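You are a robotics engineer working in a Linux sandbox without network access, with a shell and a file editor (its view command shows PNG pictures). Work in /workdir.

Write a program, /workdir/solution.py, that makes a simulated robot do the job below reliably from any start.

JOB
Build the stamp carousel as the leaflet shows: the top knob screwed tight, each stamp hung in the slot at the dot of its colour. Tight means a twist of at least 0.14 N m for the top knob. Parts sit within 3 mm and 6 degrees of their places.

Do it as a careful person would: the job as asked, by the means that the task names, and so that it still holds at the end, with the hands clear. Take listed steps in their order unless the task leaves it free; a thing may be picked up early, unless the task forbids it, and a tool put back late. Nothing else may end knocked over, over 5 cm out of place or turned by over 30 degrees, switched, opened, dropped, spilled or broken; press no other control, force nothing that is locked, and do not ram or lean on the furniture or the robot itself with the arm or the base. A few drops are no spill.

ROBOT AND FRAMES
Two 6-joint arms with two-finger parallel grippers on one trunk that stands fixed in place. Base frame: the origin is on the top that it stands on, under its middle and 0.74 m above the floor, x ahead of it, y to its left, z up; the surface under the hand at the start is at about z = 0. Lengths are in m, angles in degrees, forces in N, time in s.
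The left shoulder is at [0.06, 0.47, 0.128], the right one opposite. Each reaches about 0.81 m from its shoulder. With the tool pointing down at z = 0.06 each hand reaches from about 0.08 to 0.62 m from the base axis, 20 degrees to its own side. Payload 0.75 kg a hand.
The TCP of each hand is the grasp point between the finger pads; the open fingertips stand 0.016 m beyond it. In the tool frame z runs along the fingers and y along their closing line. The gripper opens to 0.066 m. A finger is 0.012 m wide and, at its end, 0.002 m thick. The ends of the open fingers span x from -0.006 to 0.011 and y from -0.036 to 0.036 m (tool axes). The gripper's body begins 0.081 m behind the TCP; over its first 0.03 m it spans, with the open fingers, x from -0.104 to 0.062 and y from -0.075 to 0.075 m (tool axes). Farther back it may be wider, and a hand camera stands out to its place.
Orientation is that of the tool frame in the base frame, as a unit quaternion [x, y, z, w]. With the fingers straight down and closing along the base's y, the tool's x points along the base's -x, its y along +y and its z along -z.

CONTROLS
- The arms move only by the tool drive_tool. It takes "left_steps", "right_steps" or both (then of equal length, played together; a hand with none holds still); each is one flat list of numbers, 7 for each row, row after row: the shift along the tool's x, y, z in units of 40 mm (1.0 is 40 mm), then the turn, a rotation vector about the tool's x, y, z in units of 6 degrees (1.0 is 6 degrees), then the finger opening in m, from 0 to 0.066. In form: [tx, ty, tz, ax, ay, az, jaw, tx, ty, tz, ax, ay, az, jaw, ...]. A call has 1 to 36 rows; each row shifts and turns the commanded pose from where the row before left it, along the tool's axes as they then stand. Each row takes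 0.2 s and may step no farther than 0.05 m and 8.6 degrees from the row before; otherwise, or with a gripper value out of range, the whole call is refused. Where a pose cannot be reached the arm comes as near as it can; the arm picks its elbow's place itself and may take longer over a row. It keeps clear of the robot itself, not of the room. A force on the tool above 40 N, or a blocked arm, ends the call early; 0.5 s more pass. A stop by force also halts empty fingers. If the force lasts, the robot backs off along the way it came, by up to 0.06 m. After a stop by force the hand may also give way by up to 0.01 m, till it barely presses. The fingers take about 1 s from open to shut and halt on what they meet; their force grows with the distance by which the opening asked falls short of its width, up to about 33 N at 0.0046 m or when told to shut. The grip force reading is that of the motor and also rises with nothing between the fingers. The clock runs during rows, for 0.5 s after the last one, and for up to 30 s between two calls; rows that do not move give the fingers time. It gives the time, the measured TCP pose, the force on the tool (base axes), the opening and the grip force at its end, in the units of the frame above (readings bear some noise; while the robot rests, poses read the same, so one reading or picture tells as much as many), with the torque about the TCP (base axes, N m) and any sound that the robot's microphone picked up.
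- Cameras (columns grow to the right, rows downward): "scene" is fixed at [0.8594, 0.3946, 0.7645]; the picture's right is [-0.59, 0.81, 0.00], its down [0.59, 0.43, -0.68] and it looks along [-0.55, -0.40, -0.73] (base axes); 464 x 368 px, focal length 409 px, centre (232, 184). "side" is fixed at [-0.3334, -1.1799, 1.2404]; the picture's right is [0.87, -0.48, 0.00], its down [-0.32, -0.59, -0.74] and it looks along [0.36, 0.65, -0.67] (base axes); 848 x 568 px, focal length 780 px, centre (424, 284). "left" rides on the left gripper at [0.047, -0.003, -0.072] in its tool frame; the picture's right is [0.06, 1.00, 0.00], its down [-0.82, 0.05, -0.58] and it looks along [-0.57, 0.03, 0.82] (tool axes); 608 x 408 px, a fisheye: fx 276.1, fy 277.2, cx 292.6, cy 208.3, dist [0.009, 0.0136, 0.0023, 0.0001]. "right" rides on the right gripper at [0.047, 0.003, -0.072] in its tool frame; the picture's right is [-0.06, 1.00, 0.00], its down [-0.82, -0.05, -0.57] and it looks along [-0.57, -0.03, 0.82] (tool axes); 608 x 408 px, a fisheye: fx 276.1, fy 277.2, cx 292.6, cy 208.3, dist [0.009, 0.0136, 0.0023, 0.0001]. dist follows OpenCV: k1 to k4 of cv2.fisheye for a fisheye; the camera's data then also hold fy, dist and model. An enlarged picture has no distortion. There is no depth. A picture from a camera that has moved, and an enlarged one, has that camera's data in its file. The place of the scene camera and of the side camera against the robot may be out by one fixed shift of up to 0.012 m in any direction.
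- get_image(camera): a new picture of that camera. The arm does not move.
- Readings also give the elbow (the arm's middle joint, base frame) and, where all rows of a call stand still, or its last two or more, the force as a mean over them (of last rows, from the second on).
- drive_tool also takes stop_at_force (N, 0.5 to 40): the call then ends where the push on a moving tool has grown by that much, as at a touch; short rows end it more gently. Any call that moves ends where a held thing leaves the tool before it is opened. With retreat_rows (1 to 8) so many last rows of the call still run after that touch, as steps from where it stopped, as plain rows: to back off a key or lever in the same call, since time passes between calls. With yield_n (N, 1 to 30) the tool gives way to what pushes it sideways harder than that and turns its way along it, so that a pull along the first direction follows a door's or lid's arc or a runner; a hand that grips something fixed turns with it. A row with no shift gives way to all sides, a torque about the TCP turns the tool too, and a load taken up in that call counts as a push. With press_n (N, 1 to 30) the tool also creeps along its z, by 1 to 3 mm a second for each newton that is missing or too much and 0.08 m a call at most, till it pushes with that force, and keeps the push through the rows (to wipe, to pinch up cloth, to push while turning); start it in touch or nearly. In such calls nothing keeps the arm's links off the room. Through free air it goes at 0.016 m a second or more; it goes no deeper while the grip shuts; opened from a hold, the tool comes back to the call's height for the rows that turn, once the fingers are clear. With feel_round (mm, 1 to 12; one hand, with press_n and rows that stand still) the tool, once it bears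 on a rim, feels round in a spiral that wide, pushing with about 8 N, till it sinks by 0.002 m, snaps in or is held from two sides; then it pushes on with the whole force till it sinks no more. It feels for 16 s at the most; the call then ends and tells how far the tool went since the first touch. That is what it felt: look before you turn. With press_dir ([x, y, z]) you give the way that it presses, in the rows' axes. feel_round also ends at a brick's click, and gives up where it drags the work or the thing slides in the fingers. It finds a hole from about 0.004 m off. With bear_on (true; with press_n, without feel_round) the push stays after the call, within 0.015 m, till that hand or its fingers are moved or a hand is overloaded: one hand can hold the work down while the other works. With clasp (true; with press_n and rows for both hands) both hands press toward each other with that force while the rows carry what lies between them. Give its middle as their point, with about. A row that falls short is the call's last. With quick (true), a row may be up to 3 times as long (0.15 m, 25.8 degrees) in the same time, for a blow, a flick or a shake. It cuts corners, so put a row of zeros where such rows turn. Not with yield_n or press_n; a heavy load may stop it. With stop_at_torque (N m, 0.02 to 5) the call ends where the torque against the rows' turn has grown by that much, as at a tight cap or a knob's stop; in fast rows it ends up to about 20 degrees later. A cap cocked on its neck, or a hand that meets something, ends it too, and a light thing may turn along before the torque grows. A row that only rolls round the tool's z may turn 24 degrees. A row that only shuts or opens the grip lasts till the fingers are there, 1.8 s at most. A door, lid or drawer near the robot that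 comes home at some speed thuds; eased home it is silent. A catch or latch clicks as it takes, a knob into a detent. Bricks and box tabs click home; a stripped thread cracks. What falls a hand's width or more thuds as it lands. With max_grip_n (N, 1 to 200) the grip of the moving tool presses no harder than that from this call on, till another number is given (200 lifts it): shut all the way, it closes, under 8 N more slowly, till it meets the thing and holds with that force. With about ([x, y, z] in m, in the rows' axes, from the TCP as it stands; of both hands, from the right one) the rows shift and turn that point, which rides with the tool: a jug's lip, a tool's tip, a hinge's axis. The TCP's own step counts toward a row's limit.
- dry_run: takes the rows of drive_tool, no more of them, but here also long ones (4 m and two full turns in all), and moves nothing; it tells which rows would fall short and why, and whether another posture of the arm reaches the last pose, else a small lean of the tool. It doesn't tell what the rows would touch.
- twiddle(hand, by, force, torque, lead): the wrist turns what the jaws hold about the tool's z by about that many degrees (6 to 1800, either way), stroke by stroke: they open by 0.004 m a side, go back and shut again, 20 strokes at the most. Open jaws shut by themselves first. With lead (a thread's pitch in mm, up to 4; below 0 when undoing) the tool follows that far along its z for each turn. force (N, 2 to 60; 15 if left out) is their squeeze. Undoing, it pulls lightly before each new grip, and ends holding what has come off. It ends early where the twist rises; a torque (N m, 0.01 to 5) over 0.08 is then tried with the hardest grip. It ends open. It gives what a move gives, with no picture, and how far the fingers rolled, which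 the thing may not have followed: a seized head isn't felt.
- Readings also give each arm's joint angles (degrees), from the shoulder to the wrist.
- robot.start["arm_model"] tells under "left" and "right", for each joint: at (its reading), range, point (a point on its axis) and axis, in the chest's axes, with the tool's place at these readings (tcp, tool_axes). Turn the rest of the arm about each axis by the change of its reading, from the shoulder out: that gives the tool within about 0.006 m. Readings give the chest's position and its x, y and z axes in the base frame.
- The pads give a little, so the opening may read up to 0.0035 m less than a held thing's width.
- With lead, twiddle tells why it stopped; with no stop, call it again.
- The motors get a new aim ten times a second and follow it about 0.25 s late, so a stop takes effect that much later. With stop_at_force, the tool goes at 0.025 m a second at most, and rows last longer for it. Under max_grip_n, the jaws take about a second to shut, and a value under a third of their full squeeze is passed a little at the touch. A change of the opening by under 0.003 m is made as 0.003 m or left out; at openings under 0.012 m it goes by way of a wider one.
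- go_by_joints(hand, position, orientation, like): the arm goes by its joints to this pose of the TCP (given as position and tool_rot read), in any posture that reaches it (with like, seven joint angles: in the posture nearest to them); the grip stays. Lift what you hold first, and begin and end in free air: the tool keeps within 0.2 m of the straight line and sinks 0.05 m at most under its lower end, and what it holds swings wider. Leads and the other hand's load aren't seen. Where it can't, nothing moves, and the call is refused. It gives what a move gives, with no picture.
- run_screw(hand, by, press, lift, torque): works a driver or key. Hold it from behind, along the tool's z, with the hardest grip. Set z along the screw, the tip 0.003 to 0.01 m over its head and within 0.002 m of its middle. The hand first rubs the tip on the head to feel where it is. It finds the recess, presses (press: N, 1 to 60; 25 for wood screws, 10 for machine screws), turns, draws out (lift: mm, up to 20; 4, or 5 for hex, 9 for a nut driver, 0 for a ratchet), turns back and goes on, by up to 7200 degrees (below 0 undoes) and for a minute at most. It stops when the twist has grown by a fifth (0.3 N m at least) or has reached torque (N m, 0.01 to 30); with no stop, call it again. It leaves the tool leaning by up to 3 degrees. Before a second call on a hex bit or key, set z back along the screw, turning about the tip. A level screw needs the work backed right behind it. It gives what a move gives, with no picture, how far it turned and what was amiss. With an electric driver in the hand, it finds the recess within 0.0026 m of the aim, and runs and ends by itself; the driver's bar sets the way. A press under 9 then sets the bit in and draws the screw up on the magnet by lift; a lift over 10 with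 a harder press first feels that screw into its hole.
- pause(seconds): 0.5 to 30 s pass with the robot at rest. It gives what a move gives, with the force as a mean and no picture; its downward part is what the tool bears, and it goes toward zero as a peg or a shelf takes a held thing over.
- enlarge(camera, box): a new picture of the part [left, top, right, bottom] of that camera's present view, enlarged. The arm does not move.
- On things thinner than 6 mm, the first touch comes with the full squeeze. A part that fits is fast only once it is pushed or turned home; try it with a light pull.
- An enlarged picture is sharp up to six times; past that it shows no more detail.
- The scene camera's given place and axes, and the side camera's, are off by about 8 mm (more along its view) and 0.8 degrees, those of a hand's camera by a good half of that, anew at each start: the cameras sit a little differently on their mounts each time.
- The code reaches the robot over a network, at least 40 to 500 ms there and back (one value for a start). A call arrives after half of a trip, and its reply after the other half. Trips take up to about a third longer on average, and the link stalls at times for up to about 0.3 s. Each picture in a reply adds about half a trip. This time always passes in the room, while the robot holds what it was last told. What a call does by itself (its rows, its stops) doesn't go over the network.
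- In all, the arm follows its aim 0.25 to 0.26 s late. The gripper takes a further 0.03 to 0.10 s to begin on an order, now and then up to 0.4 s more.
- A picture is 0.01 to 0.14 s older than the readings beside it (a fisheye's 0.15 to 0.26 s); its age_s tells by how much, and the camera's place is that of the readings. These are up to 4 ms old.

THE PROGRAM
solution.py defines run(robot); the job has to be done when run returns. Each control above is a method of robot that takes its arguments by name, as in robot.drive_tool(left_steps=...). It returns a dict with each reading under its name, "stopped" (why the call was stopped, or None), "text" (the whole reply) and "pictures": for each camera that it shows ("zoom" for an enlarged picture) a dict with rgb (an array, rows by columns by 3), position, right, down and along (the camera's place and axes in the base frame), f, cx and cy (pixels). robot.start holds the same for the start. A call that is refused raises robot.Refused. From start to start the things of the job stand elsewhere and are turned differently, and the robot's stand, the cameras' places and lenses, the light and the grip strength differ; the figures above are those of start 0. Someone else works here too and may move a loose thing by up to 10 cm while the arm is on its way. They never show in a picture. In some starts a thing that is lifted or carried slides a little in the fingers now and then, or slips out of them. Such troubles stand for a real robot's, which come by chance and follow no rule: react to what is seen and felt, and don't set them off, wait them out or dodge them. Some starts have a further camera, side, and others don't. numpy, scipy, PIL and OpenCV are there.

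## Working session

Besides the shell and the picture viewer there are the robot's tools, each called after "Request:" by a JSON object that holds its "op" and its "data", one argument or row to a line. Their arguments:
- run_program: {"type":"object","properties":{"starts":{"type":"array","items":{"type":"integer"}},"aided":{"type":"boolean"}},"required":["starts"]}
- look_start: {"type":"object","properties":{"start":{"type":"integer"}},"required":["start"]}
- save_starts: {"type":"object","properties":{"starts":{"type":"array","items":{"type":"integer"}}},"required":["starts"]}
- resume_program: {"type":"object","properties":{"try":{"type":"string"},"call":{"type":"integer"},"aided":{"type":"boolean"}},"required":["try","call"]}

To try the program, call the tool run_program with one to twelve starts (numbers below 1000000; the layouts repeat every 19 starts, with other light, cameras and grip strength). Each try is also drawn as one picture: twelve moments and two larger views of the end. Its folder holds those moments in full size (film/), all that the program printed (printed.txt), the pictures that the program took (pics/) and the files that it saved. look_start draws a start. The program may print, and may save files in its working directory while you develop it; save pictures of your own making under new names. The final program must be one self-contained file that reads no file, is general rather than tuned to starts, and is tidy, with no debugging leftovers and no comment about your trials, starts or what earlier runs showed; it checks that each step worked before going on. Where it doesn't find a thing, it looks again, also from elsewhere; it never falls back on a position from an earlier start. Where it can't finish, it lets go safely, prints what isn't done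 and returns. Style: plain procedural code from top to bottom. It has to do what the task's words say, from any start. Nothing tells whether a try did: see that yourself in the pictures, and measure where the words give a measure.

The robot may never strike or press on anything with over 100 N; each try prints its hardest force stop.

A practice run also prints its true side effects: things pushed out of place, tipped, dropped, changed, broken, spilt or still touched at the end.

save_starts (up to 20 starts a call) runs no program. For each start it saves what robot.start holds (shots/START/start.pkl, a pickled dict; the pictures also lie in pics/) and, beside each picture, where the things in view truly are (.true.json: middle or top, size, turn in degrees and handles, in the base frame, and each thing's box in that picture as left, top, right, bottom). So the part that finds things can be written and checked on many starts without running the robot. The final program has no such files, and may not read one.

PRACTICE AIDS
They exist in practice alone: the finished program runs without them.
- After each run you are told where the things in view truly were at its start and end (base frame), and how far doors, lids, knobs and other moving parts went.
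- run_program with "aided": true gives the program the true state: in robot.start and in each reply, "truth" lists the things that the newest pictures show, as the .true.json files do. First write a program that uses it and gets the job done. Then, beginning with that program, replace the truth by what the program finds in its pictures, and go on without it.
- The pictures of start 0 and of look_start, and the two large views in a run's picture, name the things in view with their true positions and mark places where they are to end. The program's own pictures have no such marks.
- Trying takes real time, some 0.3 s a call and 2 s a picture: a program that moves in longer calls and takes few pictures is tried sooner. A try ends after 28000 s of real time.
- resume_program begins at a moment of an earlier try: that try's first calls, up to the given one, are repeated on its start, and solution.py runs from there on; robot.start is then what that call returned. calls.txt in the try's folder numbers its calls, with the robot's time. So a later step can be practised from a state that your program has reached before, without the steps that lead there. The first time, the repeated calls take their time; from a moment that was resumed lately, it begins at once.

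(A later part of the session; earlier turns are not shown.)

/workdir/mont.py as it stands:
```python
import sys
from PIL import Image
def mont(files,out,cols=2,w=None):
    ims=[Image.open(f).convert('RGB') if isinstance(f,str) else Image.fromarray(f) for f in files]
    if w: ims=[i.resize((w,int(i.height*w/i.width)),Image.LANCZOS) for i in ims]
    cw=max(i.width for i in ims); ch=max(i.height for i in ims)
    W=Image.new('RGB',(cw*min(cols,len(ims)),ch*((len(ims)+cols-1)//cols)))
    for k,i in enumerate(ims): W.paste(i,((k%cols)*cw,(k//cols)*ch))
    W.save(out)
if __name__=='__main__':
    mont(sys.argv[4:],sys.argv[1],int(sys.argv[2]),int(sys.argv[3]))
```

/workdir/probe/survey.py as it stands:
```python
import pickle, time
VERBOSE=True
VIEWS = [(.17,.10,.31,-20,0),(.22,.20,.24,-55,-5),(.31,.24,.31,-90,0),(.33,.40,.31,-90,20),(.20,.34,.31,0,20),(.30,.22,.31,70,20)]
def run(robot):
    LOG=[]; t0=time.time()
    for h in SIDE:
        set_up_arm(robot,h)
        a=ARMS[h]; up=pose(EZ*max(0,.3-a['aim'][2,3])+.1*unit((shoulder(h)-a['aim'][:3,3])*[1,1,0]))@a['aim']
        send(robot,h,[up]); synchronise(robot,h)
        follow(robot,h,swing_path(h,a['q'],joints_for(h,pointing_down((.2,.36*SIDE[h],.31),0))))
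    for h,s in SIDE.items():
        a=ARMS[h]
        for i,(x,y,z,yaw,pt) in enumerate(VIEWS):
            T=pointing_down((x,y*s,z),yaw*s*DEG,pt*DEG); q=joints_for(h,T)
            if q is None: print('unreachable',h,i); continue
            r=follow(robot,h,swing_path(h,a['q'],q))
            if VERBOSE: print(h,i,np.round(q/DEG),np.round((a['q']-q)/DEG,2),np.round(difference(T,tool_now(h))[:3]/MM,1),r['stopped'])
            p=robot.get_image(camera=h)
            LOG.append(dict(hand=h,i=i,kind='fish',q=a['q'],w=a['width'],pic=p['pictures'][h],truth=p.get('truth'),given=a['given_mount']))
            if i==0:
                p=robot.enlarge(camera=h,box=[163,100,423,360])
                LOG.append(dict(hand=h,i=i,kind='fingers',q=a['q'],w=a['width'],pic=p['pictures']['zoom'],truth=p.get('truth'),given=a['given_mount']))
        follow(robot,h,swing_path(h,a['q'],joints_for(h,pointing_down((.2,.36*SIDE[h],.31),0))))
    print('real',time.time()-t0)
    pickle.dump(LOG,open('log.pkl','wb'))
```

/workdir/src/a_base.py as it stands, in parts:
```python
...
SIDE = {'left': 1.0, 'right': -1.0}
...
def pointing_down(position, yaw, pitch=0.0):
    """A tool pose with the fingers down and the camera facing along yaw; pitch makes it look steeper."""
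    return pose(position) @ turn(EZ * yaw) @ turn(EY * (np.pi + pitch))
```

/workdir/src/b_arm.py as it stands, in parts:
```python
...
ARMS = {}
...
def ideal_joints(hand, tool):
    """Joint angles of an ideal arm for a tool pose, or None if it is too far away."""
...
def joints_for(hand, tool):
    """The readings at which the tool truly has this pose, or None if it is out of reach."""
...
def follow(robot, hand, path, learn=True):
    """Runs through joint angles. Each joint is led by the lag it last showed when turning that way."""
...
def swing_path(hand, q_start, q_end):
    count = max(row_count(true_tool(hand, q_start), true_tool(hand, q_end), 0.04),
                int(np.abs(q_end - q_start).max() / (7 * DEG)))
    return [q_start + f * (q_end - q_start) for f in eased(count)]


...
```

Request:
{"op": "run_program", "data": {
  "starts": [19,21,25],
  "aided": true
}}

```text
start 19: the program ran to its end; ended at 70 s after 34 calls; force stops 0; side effects: none; picture: runs/008_start19/film.png
truly, at the start (base frame, m): carousel foot middle [0.365, -0.04, 0.083], turned -90.0 degrees; chrome column middle [0.417, 0.337, 0.038], turned -154.0 degrees; brass bearing middle [0.461, 0.354, 0.005], turned -52.0 degrees; slotted plate middle [0.325, 0.228, 0.02], turned -94.0 degrees; teal collar middle [0.266, 0.345, 0.018], turned -94.0 degrees; clip dish middle [0.389, -0.438, 0.018], turned -134.0 degrees; round stamp middle [0.4, -0.25, 0.04], turned -90.0 degrees; round stamp middle [0.3, -0.336, 0.04], turned 42.0 degrees; round stamp middle [0.4, -0.366, 0.04], turned -90.0 degrees; round stamp middle [0.32, -0.192, 0.04], turned -90.0 degrees; round stamp middle [0.223, -0.407, 0.013], turned -67.0 degrees; round stamp middle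 [0.493, -0.308, 0.013], turned 87.0 degrees; round stamp middle [0.32, -0.25, 0.04], turned -90.0 degrees; round stamp middle [0.4, -0.192, 0.04], turned -90.0 degrees; top knob middle [0.32, -0.438, 0.019], turned 0.0 degrees; stamp board middle [0.355, -0.32, 0.004], turned -90.0 degrees
truly, at the end (base frame, m): carousel foot middle [0.365, -0.04, 0.083], turned -90.0 degrees; chrome column middle [0.417, 0.337, 0.038], turned -154.0 degrees; brass bearing middle [0.461, 0.354, 0.005], turned -52.0 degrees; slotted plate middle [0.325, 0.228, 0.02], turned -94.0 degrees; teal collar middle [0.266, 0.345, 0.018], turned -94.0 degrees; clip dish middle [0.389, -0.438, 0.018], turned -134.0 degrees; round stamp middle [0.4, -0.25, 0.04], turned -90.0 degrees; round stamp middle [0.3, -0.336, 0.04], turned 42.0 degrees; round stamp middle [0.4, -0.366, 0.04], turned -90.0 degrees; round stamp middle [0.32, -0.192, 0.04], turned -90.0 degrees; round stamp middle [0.223, -0.407, 0.013], turned -67.0 degrees; round stamp middle [0.493, -0.308, 0.013], turned 87.0 degrees; round stamp middle [0.32, -0.25, 0.04], turned -90.0 degrees; round stamp middle [0.4, -0.192, 0.04], turned -90.0 degrees; top knob middle [0.32, -0.438, 0.019], turned 0.0 degrees; carousel parts board middle [0.321, 0.261, 0.004], turned -94.0 degrees
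left 0 [ 73.   8.  64.  -0. 108.  53.] [ 0.08 -0.23  0.02  0.22  0.06  0.34] [-1.5  0.6  1.5] None
left 1 [ 60. -12. 101.  -0.  86.   5.] [ 0.02  0.58 -0.04 -0.12  0.17  0.1 ] [ 0.6 -0.4 -3. ] None
left 2 [ 43.  -2.  76.   0. 106. -47.] [ 0.26  0.13 -0.38 -0.12  0.24  0.39] [-0.5 -1.1  1.1] None
left 3 [ 27.  -9.  87. -19. 111. -68.] [-0.3   0.13 -0.21  0.5  -0.14 -0.22] [ 1.  -0.6 -0.2] None
left 4 [ 32. -20.  97.  12. 120.  36.] [ 0.07 -0.46  0.14 -0.26 -0.   -0.23] [-1.2  1.4  0.8] None
left 5 [ 35.  -6.  83.  19.  97. 108.] [-0.17  0.05  0.19  0.24 -0.13 -0.39] [ 0.4 -0.  -1. ] None
right 0 [ 73.   8.  64.  -0. 108.  53.] [ 0.28 -0.13 -0.06  0.1  -0.53  0.39] [-1.7  2.1  1.2] None
right 1 [ 60. -12. 101.  -0.  86.   5.] [-0.59  0.69  0.08 -0.11  0.35  0.  ] [ 3.  -2.  -4.3] None
right 2 [ 43.  -2.  76.   0. 106. -47.] [ 0.27 -0.09 -0.01  0.13 -0.24  0.15] [-1.   1.9  0.6] None
right 3 [ 27.  -9.  87. -19. 111. -68.] [-0.23  0.07 -0.42  0.28  0.27 -0.41] [ 0.1 -0.1  1.4] None
right 4 [ 32. -20.  97.  12. 120.  36.] [ 0.09 -0.57  0.25 -0.34 -0.12 -0.25] [-1.3 -1.6  0.5] None
right 5 [ 35.  -6.  83.  19.  97. 108.] [-0.32  0.31 -0.26  0.18  0.28 -0.19] [ 1.5 -0.6 -0.3] None
real 63.41555738449097

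start 21: the program ran to its end; ended at 61 s after 34 calls; force stops 0; side effects: none; picture: runs/008_start21/film.png
truly, at the start (base frame, m): carousel foot middle [0.365, 0.01, 0.083], turned -90.0 degrees; chrome column middle [0.452, 0.353, 0.01], turned 99.0 degrees; brass bearing middle [0.374, 0.396, 0.011], turned -66.0 degrees; slotted plate middle [0.343, 0.228, 0.02], turned -82.0 degrees; teal collar middle [0.261, 0.33, 0.018], turned -82.0 degrees; clip dish middle [0.448, -0.399, 0.018], turned -139.0 degrees; round stamp middle [0.4, -0.2, 0.04], turned -90.0 degrees; round stamp middle [0.32, -0.258, 0.04], turned -90.0 degrees; round stamp middle [0.428, -0.316, 0.04], turned 124.0 degrees; round stamp middle [0.32, -0.142, 0.04], turned -90.0 degrees; round stamp middle [0.32, -0.316, 0.04], turned -90.0 degrees; round stamp middle [0.438, -0.25, 0.04], turned 134.0 degrees; round stamp middle [0.32, -0.2, 0.04], turned -90.0 degrees; round stamp middle [0.4, -0.142, 0.04], turned -90.0 degrees; top knob middle [0.325, -0.372, 0.019], turned 60.0 degrees; carousel parts board middle [0.332, 0.259, 0.004], turned -82.0 degrees
truly, at the end (base frame, m): carousel foot middle [0.365, 0.01, 0.083], turned -90.0 degrees; chrome column middle [0.452, 0.353, 0.01], turned 99.0 degrees; brass bearing middle [0.374, 0.396, 0.011], turned -66.0 degrees; slotted plate middle [0.343, 0.228, 0.02], turned -82.0 degrees; teal collar middle [0.261, 0.33, 0.018], turned -82.0 degrees; clip dish middle [0.448, -0.399, 0.018], turned -139.0 degrees; round stamp middle [0.4, -0.2, 0.04], turned -90.0 degrees; round stamp middle [0.32, -0.258, 0.04], turned -90.0 degrees; round stamp middle [0.428, -0.316, 0.04], turned 124.0 degrees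; round stamp middle [0.32, -0.142, 0.04], turned -90.0 degrees; round stamp middle [0.32, -0.316, 0.04], turned -90.0 degrees; round stamp middle [0.438, -0.25, 0.04], turned 134.0 degrees; round stamp middle [0.32, -0.2, 0.04], turned -90.0 degrees; round stamp middle [0.4, -0.142, 0.04], turned -90.0 degrees; top knob middle [0.325, -0.372, 0.019], turned 60.0 degrees; carousel parts board middle [0.332, 0.259, 0.004], turned -82.0 degrees
left 0 [ 73.   8.  64.  -0. 108.  53.] [-0.19 -0.02 -0.2   0.16 -0.09 -0.18] [ 0.9 -0.4  1.1] None
left 1 [ 60. -12. 101.  -0.  86.   5.] [ 0.14  0.25  0.09 -0.16  0.11  0.32] [-0.3  0.1 -1.9] None
left 2 [ 43.  -2.  76.   0. 106. -47.] [-0.3   0.   -0.42 -0.23  0.18 -0.28] [1.9 1.7 2.1] None
left 3 [ 27.  -9.  87. -19. 111. -68.] [ 0.27  0.07 -0.05  0.19 -0.36  0.3 ] [ 0.9 -2.4 -0.5] None
left 4 [ 32. -20.  97.  12. 120.  36.] [ 0.15 -0.05 -0.17  0.08  0.22  0.11] [-0.9 -0.2  1.1] None
left 5 [ 35.  -6.  83.  19.  97. 108.] [ 0.14 -0.14  0.13 -0.27  0.32  0.14] [-1.5  1.2 -0.3] None
right 0 [ 73.   8.  64.  -0. 108.  53.] [ 0.07 -0.18 -0.28  0.16 -0.11  0.09] [-0.9  0.6  2.6] None
right 1 [ 60. -12. 101.  -0.  86.   5.] [-0.04  0.5  -0.37  0.17  0.4   0.29] [ 0.1  0.9 -0.8] None
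right 2 [ 43.  -2.  76.   0. 106. -47.] [-0.26 -0.23  0.47 -0.01 -0.01 -0.58] [-0.2 -2.3 -1. ] None
right 3 [ 27.  -9.  87. -19. 111. -68.] [-0.04 -0.06  0.13  0.12  0.27  0.21] [-1.4 -0.4 -0.3] None
right 4 [ 32. -20.  97.  12. 120.  36.] [ 0.08 -0.47  0.07 -0.2  -0.13  0.03] [-0.9 -0.9  1. ] None
right 5 [ 35.  -6.  83.  19.  97. 108.] [-0.17  0.26 -0.74  0.09 -0.1  -0.19] [2.8 1.1 2.6] None
real 58.3004355430603

start 25: the program ran to its end; ended at 60 s after 34 calls; force stops 0; side effects: none; picture: runs/008_start25/film.png
truly, at the start (base frame, m): carousel foot middle [0.315, -0.04, 0.083], turned -90.0 degrees; chrome column middle [0.339, 0.304, 0.038], turned -56.0 degrees; brass bearing middle [0.401, 0.278, 0.01], turned 79.0 degrees; slotted plate middle [0.289, 0.156, 0.02], turned -94.0 degrees; teal collar middle [0.192, 0.347, 0.009], turned 12.0 degrees; clip dish middle [0.407, -0.349, 0.016], turned -179.0 degrees; round stamp middle [0.35, -0.25, 0.04], turned -90.0 degrees; round stamp middle [0.219, -0.296, 0.04], turned -150.0 degrees; round stamp middle [0.312, -0.394, 0.04], turned -23.0 degrees; round stamp middle [0.27, -0.192, 0.04], turned -90.0 degrees; round stamp middle [0.252, -0.37, 0.04], turned 96.0 degrees; round stamp middle [0.442, -0.305, 0.013], turned -115.0 degrees; round stamp middle [0.27, -0.25, 0.04], turned -90.0 degrees; round stamp middle [0.35, -0.192, 0.04], turned -90.0 degrees; top knob middle [0.444, -0.452, 0.011], turned -127.0 degrees; stamp board middle [0.305, -0.32, 0.004], turned -90.0 degrees
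truly, at the end (base frame, m): carousel foot middle [0.315, -0.04, 0.083], turned -90.0 degrees; chrome column middle [0.339, 0.304, 0.038], turned -56.0 degrees; brass bearing middle [0.401, 0.278, 0.01], turned 79.0 degrees; slotted plate middle [0.289, 0.156, 0.02], turned -94.0 degrees; teal collar middle [0.192, 0.347, 0.009], turned 12.0 degrees; clip dish middle [0.407, -0.349, 0.016], turned -179.0 degrees; round stamp middle [0.35, -0.25, 0.04], turned -90.0 degrees; round stamp middle [0.219, -0.296, 0.04], turned -150.0 degrees; round stamp middle [0.312, -0.394, 0.04], turned -23.0 degrees; round stamp middle [0.27, -0.192, 0.04], turned -90.0 degrees; round stamp middle [0.252, -0.37, 0.04], turned 96.0 degrees; round stamp middle [0.442, -0.305, 0.013], turned -115.0 degrees; round stamp middle [0.27, -0.25, 0.04], turned -90.0 degrees; round stamp middle [0.35, -0.192, 0.04], turned -90.0 degrees; top knob middle [0.444, -0.452, 0.011], turned -127.0 degrees; stamp board middle [0.305, -0.32, 0.004], turned -90.0 degrees
left 0 [ 73.   8.  64.  -0. 108.  53.] [-0.1  -0.32 -0.24 -0.21 -0.05 -0.09] [1.2 0.8 3.4] None
left 1 [ 60. -12. 101.  -0.  86.   5.] [-0.62  0.7  -0.05  0.07  0.09 -0.18] [ 3.3  0.6 -3.6] None
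left 2 [ 43.  -2.  76.   0. 106. -47.] [ 0.38 -0.01  0.59 -0.12 -0.47  0.19] [-1.  -1.6 -2.9] None
left 3 [ 27.  -9.  87. -19. 111. -68.] [-0.3  -0.08 -0.04  0.22  0.54 -0.26] [-1.8  1.5  0.6] None
left 4 [ 32. -20.  97.  12. 120.  36.] [ 0.43 -0.71  0.18 -0.12  0.12  0.21] [-3.3  0.9  1.6] None
left 5 [ 35.  -6.  83.  19.  97. 108.] [-0.34 -0.11 -0.11  0.15 -0.19 -0.15] [1.6 0.7 1.5] None
right 0 [ 73.   8.  64.  -0. 108.  53.] [-0.08 -0.1  -0.35 -0.21 -0.43 -0.31] [1.7 1.4 2.4] None
right 1 [ 60. -12. 101.  -0.  86.   5.] [-0.02  0.62 -0.04 -0.01  0.73  0.16] [-0.5 -1.1 -3.4] None
right 2 [ 43.  -2.  76.   0. 106. -47.] [ 0.19 -0.22  0.43 -0.12 -0.11  0.32] [-1.4 -0.3 -0.9] None
right 3 [ 27.  -9.  87. -19. 111. -68.] [-0.21  0.21 -0.25  0.32  0.45 -0.61] [-0.5 -0.1 -0. ] None
right 4 [ 32. -20.  97.  12. 120.  36.] [ 0.03 -0.72  0.39 -0.03 -0.32 -0.1 ] [-1.8 -1.   0.4] None
right 5 [ 35.  -6.  83.  19.  97. 108.] [ 0.24  0.09 -0.31 -0.03 -0.44  0.52] [1.  2.4 1.3] None
real 57.02598333358765
```

```bash
cd /workdir && python3 - <<'EOF'
import pickle
from mont import mont
L=pickle.load(open('runs/008_start21/log.pkl','rb'))
mont([l['pic']['rgb'] for l in L if l['kind']=='fish' and l['hand']=='left'],'pics/a.png',2)
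mont([l['pic']['rgb'] for l in L if l['kind']=='fish' and l['hand']=='right'],'pics/b.png',2)
EOF
```

```text
(no output)
```

View /workdir/pics/a.png

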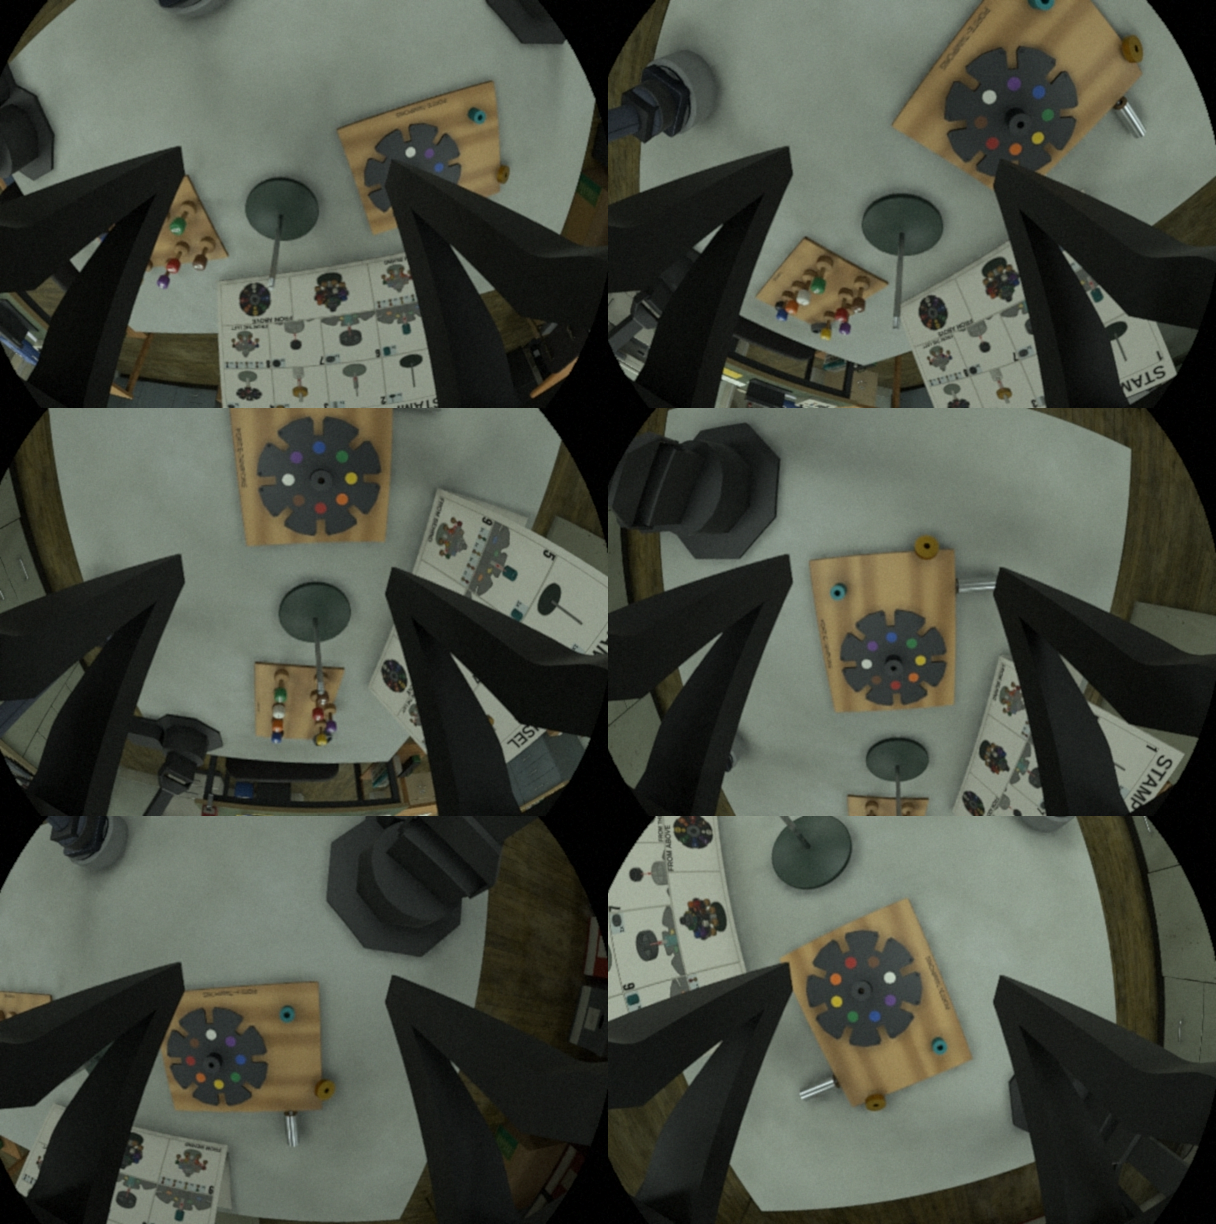

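View /workdir/pics/b.png

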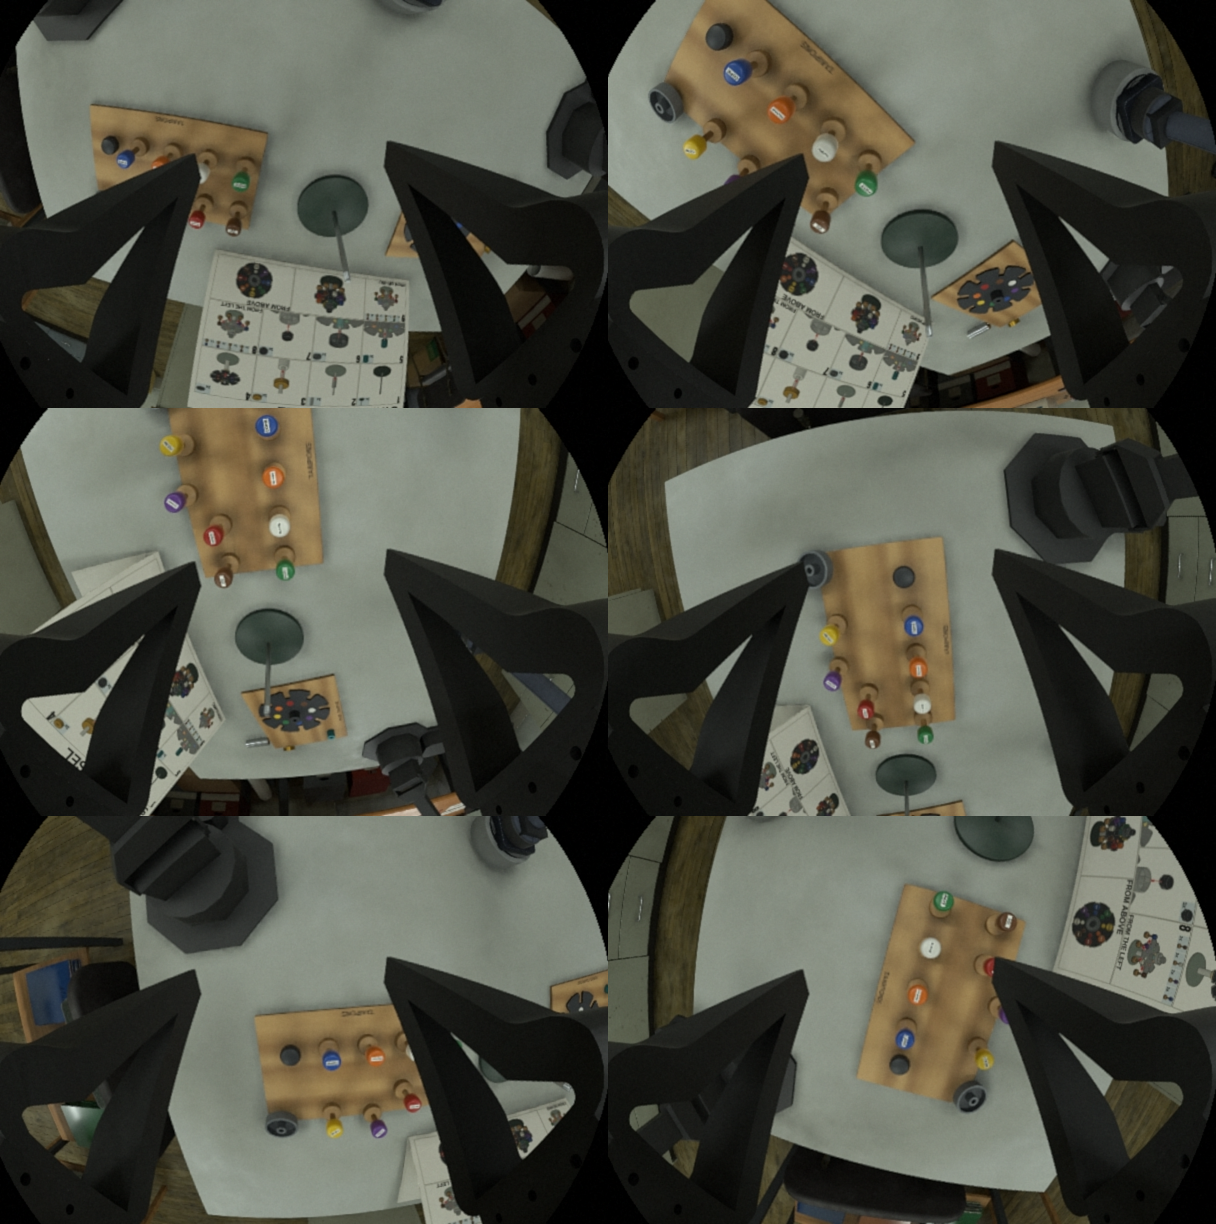

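```bash
cd /workdir
python3 - <<'EOF'
s=open('probe/survey.py').read()
s=s.replace("VERBOSE=True","VERBOSE=False")
s=s.replace("[(.17,.10,.31,-20,0),(.22,.20,.24,-55,-5),(.31,.24,.31,-90,0),(.33,.40,.31,-90,20),(.20,.34,.31,0,20),(.30,.22,.31,70,20)]",
 "[(.17,.09,.31,-20,0),(.24,.17,.25,-55,0),(.31,.22,.31,-95,0),(.34,.33,.31,-90,20),(.36,.30,.31,-165,20),(.24,.34,.31,0,20),(.32,.20,.31,70,15)]")
s=s.replace("r=follow(robot,h,swing_path(h,a['q'],q))","r=follow(robot,h,swing_path(h,a['q'],q),False)").replace(".31),0))))",".31),0))),False)")
open('probe/survey.py','w').write(s)
EOF
cat src/a_base.py src/b_arm.py probe/survey.py > solution.py && python3 - <<'EOF'
import solution as S, numpy as np
for h in ['left']:
    S.ARMS[h]=dict(errors=np.zeros(12))
    s=S.SIDE[h]
    for x,y,z,yaw,pt in S.VIEWS:
        T=S.pointing_down((x,y*s,z),yaw*s*S.DEG,pt*S.DEG); print(np.round(S.ideal_joints(h,T)/S.DEG), S.joints_for(h,T) is not None)
EOF
```

```text
[ 74.  10.  61.  -0. 109.  54.] True
[59. -2. 88. -0. 94.  4.] True
[ 45.   1.  73.   0. 106. -50.] True
[ 37.  -0.  77. -18. 115. -59.] True
[  39.  -10.   88.  -16.   90. -128.] True
[ 28. -14.  91.  11. 120.  31.] True
[ 39.   1.  74.  14. 100. 112.] True
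```

Request:
{"op": "run_program", "data": {
  "starts": [19,21,22,25,26,29,30,31,33,35],
  "aided": true
}}

```text
start 19: the program ran to its end; ended at 88 s after 39 calls; force stops 0; side effects: none; picture: runs/009_start19/film.png
truly, at the start (base frame, m): carousel foot middle [0.365, -0.04, 0.083], turned -90.0 degrees; chrome column middle [0.417, 0.337, 0.038], turned -154.0 degrees; brass bearing middle [0.461, 0.354, 0.005], turned -52.0 degrees; slotted plate middle [0.325, 0.228, 0.02], turned -94.0 degrees; teal collar middle [0.266, 0.345, 0.018], turned -94.0 degrees; clip dish middle [0.389, -0.438, 0.018], turned -134.0 degrees; round stamp middle [0.4, -0.25, 0.04], turned -90.0 degrees; round stamp middle [0.3, -0.336, 0.04], turned 42.0 degrees; round stamp middle [0.4, -0.366, 0.04], turned -90.0 degrees; round stamp middle [0.32, -0.192, 0.04], turned -90.0 degrees; round stamp middle [0.223, -0.407, 0.013], turned -67.0 degrees; round stamp middle [0.493, -0.308, 0.013], turned 87.0 degrees; round stamp middle [0.32, -0.25, 0.04], turned -90.0 degrees; round stamp middle [0.4, -0.192, 0.04], turned -90.0 degrees; top knob middle [0.32, -0.438, 0.019], turned 0.0 degrees; stamp board middle [0.355, -0.32, 0.004], turned -90.0 degrees
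truly, at the end (base frame, m): carousel foot middle [0.365, -0.04, 0.083], turned -90.0 degrees; chrome column middle [0.417, 0.337, 0.038], turned -154.0 degrees; brass bearing middle [0.461, 0.354, 0.005], turned -52.0 degrees; slotted plate middle [0.325, 0.228, 0.02], turned -94.0 degrees; teal collar middle [0.266, 0.345, 0.018], turned -94.0 degrees; clip dish middle [0.389, -0.438, 0.018], turned -134.0 degrees; round stamp middle [0.4, -0.25, 0.04], turned -90.0 degrees; round stamp middle [0.3, -0.336, 0.04], turned 42.0 degrees; round stamp middle [0.4, -0.366, 0.04], turned -90.0 degrees; round stamp middle [0.32, -0.192, 0.04], turned -90.0 degrees; round stamp middle [0.223, -0.407, 0.013], turned -67.0 degrees; round stamp middle [0.493, -0.308, 0.013], turned 87.0 degrees; round stamp middle [0.32, -0.25, 0.04], turned -90.0 degrees; round stamp middle [0.4, -0.192, 0.04], turned -90.0 degrees; top knob middle [0.32, -0.438, 0.019], turned 0.0 degrees; carousel parts board middle [0.321, 0.261, 0.004], turned -94.0 degrees
real 79.45684385299683

start 21: the program ran to its end; ended at 77 s after 38 calls; force stops 0; side effects: none; picture: runs/009_start21/film.png
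truly, at the start (base frame, m): carousel foot middle [0.365, 0.01, 0.083], turned -90.0 degrees; chrome column middle [0.452, 0.353, 0.01], turned 99.0 degrees; brass bearing middle [0.374, 0.396, 0.011], turned -66.0 degrees; slotted plate middle [0.343, 0.228, 0.02], turned -82.0 degrees; teal collar middle [0.261, 0.33, 0.018], turned -82.0 degrees; clip dish middle [0.448, -0.399, 0.018], turned -139.0 degrees; round stamp middle [0.4, -0.2, 0.04], turned -90.0 degrees; round stamp middle [0.32, -0.258, 0.04], turned -90.0 degrees; round stamp middle [0.428, -0.316, 0.04], turned 124.0 degrees; round stamp middle [0.32, -0.142, 0.04], turned -90.0 degrees; round stamp middle [0.32, -0.316, 0.04], turned -90.0 degrees; round stamp middle [0.438, -0.25, 0.04], turned 134.0 degrees; round stamp middle [0.32, -0.2, 0.04], turned -90.0 degrees; round stamp middle [0.4, -0.142, 0.04], turned -90.0 degrees; top knob middle [0.325, -0.372, 0.019], turned 60.0 degrees; carousel parts board middle [0.332, 0.259, 0.004], turned -82.0 degrees
truly, at the end (base frame, m): carousel foot middle [0.317, -0.01, 0.083], turned -93.0 degrees; chrome column middle [0.452, 0.353, 0.01], turned 99.0 degrees; brass bearing middle [0.374, 0.396, 0.011], turned -66.0 degrees; slotted plate middle [0.343, 0.228, 0.02], turned -82.0 degrees; teal collar middle [0.261, 0.33, 0.018], turned -82.0 degrees; clip dish middle [0.448, -0.399, 0.018], turned -139.0 degrees; round stamp middle [0.4, -0.2, 0.04], turned -90.0 degrees; round stamp middle [0.32, -0.258, 0.04], turned -90.0 degrees; round stamp middle [0.428, -0.316, 0.04], turned 124.0 degrees; round stamp middle [0.32, -0.142, 0.04], turned -90.0 degrees; round stamp middle [0.32, -0.316, 0.04], turned -90.0 degrees; round stamp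 middle [0.438, -0.25, 0.04], turned 134.0 degrees; round stamp middle [0.32, -0.2, 0.04], turned -90.0 degrees; round stamp middle [0.4, -0.142, 0.04], turned -90.0 degrees; top knob middle [0.325, -0.372, 0.019], turned 60.0 degrees; carousel parts board middle [0.332, 0.259, 0.004], turned -82.0 degrees
real 76.59137010574341

start 22: the program ran to its end; ended at 73 s after 40 calls; force stops 0; side effects: none; picture: runs/009_start22/film.png
truly, at the start (base frame, m): carousel foot middle [0.365, 0.01, 0.083], turned -90.0 degrees; chrome column middle [0.418, 0.372, 0.038], turned 144.0 degrees; brass bearing middle [0.352, 0.355, 0.013], turned -93.0 degrees; slotted plate middle [0.353, 0.242, 0.02], turned -93.0 degrees; teal collar middle [0.292, 0.358, 0.018], turned -93.0 degrees; clip dish middle [0.4, -0.388, 0.018], turned -90.0 degrees; round stamp middle [0.4, -0.2, 0.04], turned -90.0 degrees; round stamp middle [0.32, -0.258, 0.04], turned -90.0 degrees; round stamp middle [0.371, -0.312, 0.04], turned -94.0 degrees; round stamp middle [0.32, -0.142, 0.04], turned -90.0 degrees; round stamp middle [0.32, -0.316, 0.04], turned -90.0 degrees; round stamp middle [0.504, -0.27, 0.013], turned 92.0 degrees; round stamp middle [0.32, -0.2, 0.04], turned -90.0 degrees; round stamp middle [0.4, -0.142, 0.04], turned -90.0 degrees; top knob middle [0.339, -0.377, 0.019], turned 44.0 degrees; leaflet middle [0.604, 0.0, 0.133], turned -89.0 degrees
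truly, at the end (base frame, m): carousel foot middle [0.365, 0.01, 0.083], turned -90.0 degrees; chrome column middle [0.418, 0.372, 0.038], turned 144.0 degrees; brass bearing middle [0.352, 0.355, 0.013], turned -93.0 degrees; slotted plate middle [0.353, 0.242, 0.02], turned -93.0 degrees; teal collar middle [0.292, 0.358, 0.018], turned -93.0 degrees; clip dish middle [0.4, -0.388, 0.018], turned -90.0 degrees; round stamp middle [0.4, -0.2, 0.04], turned -90.0 degrees; round stamp middle [0.32, -0.258, 0.04], turned -90.0 degrees; round stamp middle [0.371, -0.312, 0.04], turned -94.0 degrees; round stamp middle [0.32, -0.142, 0.04], turned -90.0 degrees; round stamp middle [0.32, -0.316, 0.04], turned -90.0 degrees; round stamp middle [0.504, -0.27, 0.013], turned 92.0 degrees; round stamp middle [0.32, -0.2, 0.04], turned -90.0 degrees; round stamp middle [0.4, -0.142, 0.04], turned -90.0 degrees; top knob middle [0.339, -0.377, 0.019], turned 44.0 degrees; carousel parts board middle [0.348, 0.275, 0.004], turned -93.0 degrees
real 75.08683347702026

start 25: the program ran to its end; ended at 77 s after 40 calls; force stops 0; side effects: none; picture: runs/009_start25/film.png
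truly, at the start (base frame, m): carousel foot middle [0.315, -0.04, 0.083], turned -90.0 degrees; chrome column middle [0.339, 0.304, 0.038], turned -56.0 degrees; brass bearing middle [0.401, 0.278, 0.01], turned 79.0 degrees; slotted plate middle [0.289, 0.156, 0.02], turned -94.0 degrees; teal collar middle [0.192, 0.347, 0.009], turned 12.0 degrees; clip dish middle [0.407, -0.349, 0.016], turned -179.0 degrees; round stamp middle [0.35, -0.25, 0.04], turned -90.0 degrees; round stamp middle [0.219, -0.296, 0.04], turned -150.0 degrees; round stamp middle [0.312, -0.394, 0.04], turned -23.0 degrees; round stamp middle [0.27, -0.192, 0.04], turned -90.0 degrees; round stamp middle [0.252, -0.37, 0.04], turned 96.0 degrees; round stamp middle [0.442, -0.305, 0.013], turned -115.0 degrees; round stamp middle [0.27, -0.25, 0.04], turned -90.0 degrees; round stamp middle [0.35, -0.192, 0.04], turned -90.0 degrees; top knob middle [0.444, -0.452, 0.011], turned -127.0 degrees; stamp board middle [0.305, -0.32, 0.004], turned -90.0 degrees
truly, at the end (base frame, m): carousel foot middle [0.315, -0.04, 0.083], turned -90.0 degrees; chrome column middle [0.339, 0.304, 0.038], turned -56.0 degrees; brass bearing middle [0.401, 0.278, 0.01], turned 79.0 degrees; slotted plate middle [0.289, 0.156, 0.02], turned -94.0 degrees; teal collar middle [0.192, 0.347, 0.009], turned 12.0 degrees; clip dish middle [0.407, -0.349, 0.016], turned -179.0 degrees; round stamp middle [0.35, -0.25, 0.04], turned -90.0 degrees; round stamp middle [0.219, -0.296, 0.04], turned -150.0 degrees; round stamp middle [0.312, -0.394, 0.04], turned -23.0 degrees; round stamp middle [0.27, -0.192, 0.04], turned -90.0 degrees; round stamp middle [0.252, -0.37, 0.04], turned 96.0 degrees; round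 stamp middle [0.442, -0.305, 0.013], turned -115.0 degrees; round stamp middle [0.27, -0.25, 0.04], turned -90.0 degrees; round stamp middle [0.35, -0.192, 0.04], turned -90.0 degrees; top knob middle [0.444, -0.452, 0.011], turned -127.0 degrees; stamp board middle [0.305, -0.32, 0.004], turned -90.0 degrees
real 79.6404013633728

start 26: the program ran to its end; ended at 72 s after 40 calls; force stops 0; side effects: none; picture: runs/009_start26/film.png
truly, at the start (base frame, m): carousel foot middle [0.265, -0.04, 0.083], turned -90.0 degrees; chrome column middle [0.299, 0.303, 0.038], turned -92.0 degrees; brass bearing middle [0.32, 0.358, 0.01], turned -89.0 degrees; slotted plate middle [0.24, 0.192, 0.02], turned -92.0 degrees; teal collar middle [0.179, 0.308, 0.018], turned -92.0 degrees; clip dish middle [0.3, -0.438, 0.018], turned -90.0 degrees; round stamp middle [0.3, -0.25, 0.04], turned -90.0 degrees; round stamp middle [0.22, -0.308, 0.04], turned -90.0 degrees; round stamp middle [0.323, -0.379, 0.04], turned 8.0 degrees; round stamp middle [0.22, -0.192, 0.04], turned -90.0 degrees; round stamp middle [0.12, -0.345, 0.013], turned 66.0 degrees; round stamp middle [0.332, -0.31, 0.04], turned -9.0 degrees; round stamp middle [0.22, -0.25, 0.04], turned -90.0 degrees; round stamp middle [0.3, -0.192, 0.04], turned -90.0 degrees; top knob middle [0.22, -0.438, 0.019], turned 0.0 degrees; leaflet middle [0.486, -0.154, 0.133], turned -95.0 degrees
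truly, at the end (base frame, m): carousel foot middle [0.265, -0.04, 0.083], turned -90.0 degrees; chrome column middle [0.299, 0.303, 0.038], turned -92.0 degrees; brass bearing middle [0.32, 0.358, 0.01], turned -89.0 degrees; slotted plate middle [0.24, 0.192, 0.02], turned -92.0 degrees; teal collar middle [0.179, 0.308, 0.018], turned -92.0 degrees; clip dish middle [0.3, -0.438, 0.018], turned -90.0 degrees; round stamp middle [0.3, -0.25, 0.04], turned -90.0 degrees; round stamp middle [0.22, -0.308, 0.04], turned -90.0 degrees; round stamp middle [0.323, -0.379, 0.04], turned 8.0 degrees; round stamp middle [0.22, -0.192, 0.04], turned -90.0 degrees; round stamp middle [0.12, -0.345, 0.013], turned 66.0 degrees; round stamp middle [0.332, -0.31, 0.04], turned -9.0 degrees; round stamp middle [0.22, -0.25, 0.04], turned -90.0 degrees; round stamp middle [0.3, -0.192, 0.04], turned -90.0 degrees; top knob middle [0.22, -0.438, 0.019], turned 0.0 degrees; stamp board middle [0.255, -0.32, 0.004], turned -90.0 degrees
real 73.68426370620728

start 29: the program ran to its end; ended at 73 s after 40 calls; force stops 0; side effects: none; picture: runs/009_start29/film.png
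truly, at the start (base frame, m): carousel foot middle [0.315, 0.06, 0.083], turned -90.0 degrees; chrome column middle [0.371, 0.4, 0.038], turned -28.0 degrees; brass bearing middle [0.294, 0.396, 0.013], turned -105.0 degrees; slotted plate middle [0.271, 0.286, 0.02], turned -105.0 degrees; teal collar middle [0.236, 0.412, 0.018], turned -105.0 degrees; clip dish middle [0.37, -0.343, 0.018], turned 48.0 degrees; round stamp middle [0.35, -0.15, 0.04], turned -90.0 degrees; round stamp middle [0.252, -0.207, 0.04], turned -105.0 degrees; round stamp middle [0.365, -0.271, 0.04], turned 6.0 degrees; round stamp middle [0.27, -0.092, 0.04], turned -90.0 degrees; round stamp middle [0.232, -0.276, 0.04], turned 104.0 degrees; round stamp middle [0.35, -0.208, 0.04], turned -90.0 degrees; round stamp middle [0.27, -0.15, 0.04], turned -90.0 degrees; round stamp middle [0.35, -0.092, 0.04], turned -90.0 degrees; top knob middle [0.294, -0.419, 0.011], turned 109.0 degrees; stamp board middle [0.305, -0.22, 0.004], turned -90.0 degrees
truly, at the end (base frame, m): carousel foot middle [0.315, 0.06, 0.083], turned -90.0 degrees; chrome column middle [0.371, 0.4, 0.038], turned -28.0 degrees; brass bearing middle [0.294, 0.396, 0.013], turned -105.0 degrees; slotted plate middle [0.271, 0.286, 0.02], turned -105.0 degrees; teal collar middle [0.236, 0.412, 0.018], turned -105.0 degrees; clip dish middle [0.37, -0.343, 0.018], turned 48.0 degrees; round stamp middle [0.35, -0.15, 0.04], turned -90.0 degrees; round stamp middle [0.252, -0.207, 0.04], turned -105.0 degrees; round stamp middle [0.365, -0.271, 0.04], turned 6.0 degrees; round stamp middle [0.27, -0.092, 0.04], turned -90.0 degrees; round stamp middle [0.232, -0.276, 0.04], turned 104.0 degrees; round stamp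 middle [0.35, -0.208, 0.04], turned -90.0 degrees; round stamp middle [0.27, -0.15, 0.04], turned -90.0 degrees; round stamp middle [0.35, -0.092, 0.04], turned -90.0 degrees; top knob middle [0.294, -0.419, 0.011], turned 109.0 degrees; carousel parts board middle [0.274, 0.319, 0.004], turned -105.0 degrees
real 73.65026926994324

start 30: the program ran to its end; ended at 85 s after 39 calls; force stops 0; side effects: none; picture: runs/009_start30/film.png
truly, at the start (base frame, m): carousel foot middle [0.365, 0.01, 0.083], turned -90.0 degrees; chrome column middle [0.394, 0.404, 0.01], turned 177.0 degrees; brass bearing middle [0.341, 0.325, 0.013], turned -87.0 degrees; slotted plate middle [0.353, 0.213, 0.02], turned -87.0 degrees; teal collar middle [0.281, 0.322, 0.018], turned -87.0 degrees; clip dish middle [0.4, -0.388, 0.018], turned -90.0 degrees; round stamp middle [0.4, -0.2, 0.04], turned -90.0 degrees; round stamp middle [0.32, -0.258, 0.04], turned -90.0 degrees; round stamp middle [0.505, -0.277, 0.013], turned -89.0 degrees; round stamp middle [0.32, -0.142, 0.04], turned -90.0 degrees; round stamp middle [0.305, -0.325, 0.04], turned 44.0 degrees; round stamp middle [0.4, -0.258, 0.04], turned -90.0 degrees; round stamp middle [0.32, -0.2, 0.04], turned -90.0 degrees; round stamp middle [0.4, -0.142, 0.04], turned -90.0 degrees; top knob middle [0.32, -0.388, 0.019], turned 0.0 degrees; stamp board middle [0.355, -0.27, 0.004], turned -90.0 degrees
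truly, at the end (base frame, m): carousel foot middle [0.365, 0.01, 0.083], turned -90.0 degrees; chrome column middle [0.394, 0.404, 0.01], turned 177.0 degrees; brass bearing middle [0.341, 0.325, 0.013], turned -87.0 degrees; slotted plate middle [0.353, 0.213, 0.02], turned -87.0 degrees; teal collar middle [0.281, 0.322, 0.018], turned -87.0 degrees; clip dish middle [0.4, -0.388, 0.018], turned -90.0 degrees; round stamp middle [0.4, -0.2, 0.04], turned -90.0 degrees; round stamp middle [0.32, -0.258, 0.04], turned -90.0 degrees; round stamp middle [0.505, -0.277, 0.013], turned -89.0 degrees; round stamp middle [0.32, -0.142, 0.04], turned -90.0 degrees; round stamp middle [0.305, -0.325, 0.04], turned 44.0 degrees; round stamp middle [0.4, -0.258, 0.04], turned -90.0 degrees; round stamp middle [0.32, -0.2, 0.04], turned -90.0 degrees; round stamp middle [0.4, -0.142, 0.04], turned -90.0 degrees; top knob middle [0.32, -0.388, 0.019], turned 0.0 degrees; stamp board middle [0.355, -0.27, 0.004], turned -90.0 degrees
real 82.5174663066864

start 31: the program ran to its end; ended at 78 s after 40 calls; force stops 0; side effects: none; picture: runs/009_start31/film.png
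truly, at the start (base frame, m): carousel foot middle [0.265, -0.04, 0.083], turned -90.0 degrees; chrome column middle [0.301, 0.268, 0.038], turned -109.0 degrees; brass bearing middle [0.355, 0.273, 0.01], turned 157.0 degrees; slotted plate middle [0.213, 0.178, 0.02], turned -109.0 degrees; teal collar middle [0.187, 0.306, 0.018], turned -109.0 degrees; clip dish middle [0.284, -0.481, 0.016], turned 53.0 degrees; round stamp middle [0.3, -0.25, 0.04], turned -90.0 degrees; round stamp middle [0.22, -0.308, 0.04], turned -90.0 degrees; round stamp middle [0.3, -0.366, 0.04], turned -90.0 degrees; round stamp middle [0.22, -0.192, 0.04], turned -90.0 degrees; round stamp middle [0.202, -0.378, 0.04], turned -103.0 degrees; round stamp middle [0.3, -0.308, 0.04], turned -90.0 degrees; round stamp middle [0.22, -0.25, 0.04], turned -90.0 degrees; round stamp middle [0.3, -0.192, 0.04], turned -90.0 degrees; top knob middle [0.22, -0.438, 0.019], turned 0.0 degrees; stamp board middle [0.255, -0.32, 0.004], turned -90.0 degrees
truly, at the end (base frame, m): carousel foot middle [0.265, -0.04, 0.083], turned -90.0 degrees; chrome column middle [0.301, 0.268, 0.038], turned -109.0 degrees; brass bearing middle [0.355, 0.273, 0.01], turned 157.0 degrees; slotted plate middle [0.213, 0.178, 0.02], turned -109.0 degrees; teal collar middle [0.187, 0.306, 0.018], turned -109.0 degrees; clip dish middle [0.284, -0.481, 0.016], turned 53.0 degrees; round stamp middle [0.3, -0.25, 0.04], turned -90.0 degrees; round stamp middle [0.22, -0.308, 0.04], turned -90.0 degrees; round stamp middle [0.3, -0.366, 0.04], turned -90.0 degrees; round stamp middle [0.22, -0.192, 0.04], turned -90.0 degrees; round stamp middle [0.202, -0.378, 0.04], turned -103.0 degrees; round stamp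 middle [0.3, -0.308, 0.04], turned -90.0 degrees; round stamp middle [0.22, -0.25, 0.04], turned -90.0 degrees; round stamp middle [0.3, -0.192, 0.04], turned -90.0 degrees; top knob middle [0.22, -0.438, 0.019], turned 0.0 degrees; stamp board middle [0.255, -0.32, 0.004], turned -90.0 degrees
real 76.08547258377075

start 33: the program ran to its end; ended at 72 s after 39 calls; force stops 0; side effects: none; picture: runs/009_start33/film.png
truly, at the start (base frame, m): carousel foot middle [0.365, -0.09, 0.083], turned -90.0 degrees; chrome column middle [0.385, 0.26, 0.038], turned -77.0 degrees; brass bearing middle [0.386, 0.31, 0.011], turned -93.0 degrees; slotted plate middle [0.357, 0.138, 0.02], turned -77.0 degrees; teal collar middle [0.268, 0.233, 0.018], turned -77.0 degrees; clip dish middle [0.439, -0.412, 0.018], turned 93.0 degrees; round stamp middle [0.4, -0.3, 0.04], turned -90.0 degrees; round stamp middle [0.313, -0.398, 0.04], turned -82.0 degrees; round stamp middle [0.373, -0.431, 0.04], turned 8.0 degrees; round stamp middle [0.32, -0.242, 0.04], turned -90.0 degrees; round stamp middle [0.275, -0.465, 0.04], turned 170.0 degrees; round stamp middle [0.392, -0.351, 0.04], turned -151.0 degrees; round stamp middle [0.32, -0.3, 0.04], turned -90.0 degrees; round stamp middle [0.4, -0.242, 0.04], turned -90.0 degrees; top knob middle [0.337, -0.483, 0.019], turned 29.0 degrees; carousel parts board middle [0.344, 0.169, 0.004], turned -77.0 degrees
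truly, at the end (base frame, m): carousel foot middle [0.365, -0.09, 0.083], turned -90.0 degrees; chrome column middle [0.385, 0.26, 0.038], turned -77.0 degrees; brass bearing middle [0.386, 0.31, 0.011], turned -93.0 degrees; slotted plate middle [0.357, 0.138, 0.02], turned -77.0 degrees; teal collar middle [0.268, 0.233, 0.018], turned -77.0 degrees; clip dish middle [0.439, -0.412, 0.018], turned 93.0 degrees; round stamp middle [0.4, -0.3, 0.04], turned -90.0 degrees; round stamp middle [0.313, -0.398, 0.04], turned -82.0 degrees; round stamp middle [0.373, -0.431, 0.04], turned 8.0 degrees; round stamp middle [0.32, -0.242, 0.04], turned -90.0 degrees; round stamp middle [0.275, -0.465, 0.04], turned 170.0 degrees; round stamp middle [0.392, -0.351, 0.04], turned -151.0 degrees; round stamp middle [0.32, -0.3, 0.04], turned -90.0 degrees; round stamp middle [0.4, -0.242, 0.04], turned -90.0 degrees; top knob middle [0.337, -0.483, 0.019], turned 29.0 degrees; stamp board middle [0.355, -0.37, 0.004], turned -90.0 degrees
real 73.2960557937622

start 35: the program ran to its end; ended at 75 s after 40 calls; force stops 0; side effects: none; picture: runs/009_start35/film.png
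truly, at the start (base frame, m): carousel foot middle [0.315, 0.01, 0.083], turned -90.0 degrees; chrome column middle [0.342, 0.342, 0.038], turned -108.0 degrees; brass bearing middle [0.358, 0.382, 0.013], turned -173.0 degrees; slotted plate middle [0.256, 0.251, 0.02], turned -108.0 degrees; teal collar middle [0.228, 0.379, 0.018], turned -108.0 degrees; clip dish middle [0.332, -0.343, 0.018], turned 93.0 degrees; round stamp middle [0.35, -0.2, 0.04], turned -90.0 degrees; round stamp middle [0.231, -0.258, 0.04], turned -21.0 degrees; round stamp middle [0.452, -0.293, 0.013], turned 115.0 degrees; round stamp middle [0.27, -0.142, 0.04], turned -90.0 degrees; round stamp middle [0.27, -0.316, 0.04], turned -90.0 degrees; round stamp middle [0.35, -0.258, 0.04], turned -90.0 degrees; round stamp middle [0.27, -0.2, 0.04], turned -90.0 degrees; round stamp middle [0.35, -0.142, 0.04], turned -90.0 degrees; top knob middle [0.312, -0.417, 0.019], turned 106.0 degrees; stamp board middle [0.305, -0.27, 0.004], turned -90.0 degrees
truly, at the end (base frame, m): carousel foot middle [0.315, 0.01, 0.083], turned -90.0 degrees; chrome column middle [0.342, 0.342, 0.038], turned -108.0 degrees; brass bearing middle [0.358, 0.382, 0.013], turned -173.0 degrees; slotted plate middle [0.256, 0.251, 0.02], turned -108.0 degrees; teal collar middle [0.228, 0.379, 0.018], turned -108.0 degrees; clip dish middle [0.332, -0.343, 0.018], turned 93.0 degrees; round stamp middle [0.35, -0.2, 0.04], turned -90.0 degrees; round stamp middle [0.231, -0.258, 0.04], turned -21.0 degrees; round stamp middle [0.452, -0.293, 0.013], turned 115.0 degrees; round stamp middle [0.27, -0.142, 0.04], turned -90.0 degrees; round stamp middle [0.27, -0.316, 0.04], turned -90.0 degrees; round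 stamp middle [0.35, -0.258, 0.04], turned -90.0 degrees; round stamp middle [0.27, -0.2, 0.04], turned -90.0 degrees; round stamp middle [0.35, -0.142, 0.04], turned -90.0 degrees; top knob middle [0.312, -0.417, 0.019], turned 106.0 degrees; carousel parts board middle [0.261, 0.284, 0.004], turned -108.0 degrees
real 78.56210541725159
```

```bash
ls /workdir/runs
```

```text
002_start2
003_start2
004_start2
005_start3
006_start15
006_start3
006_start5
007_start10
007_start3
008_start19
008_start21
008_start25
009_start19
009_start21
009_start22
009_start25
009_start26
009_start29
009_start30
009_start31
009_start33
009_start35
```

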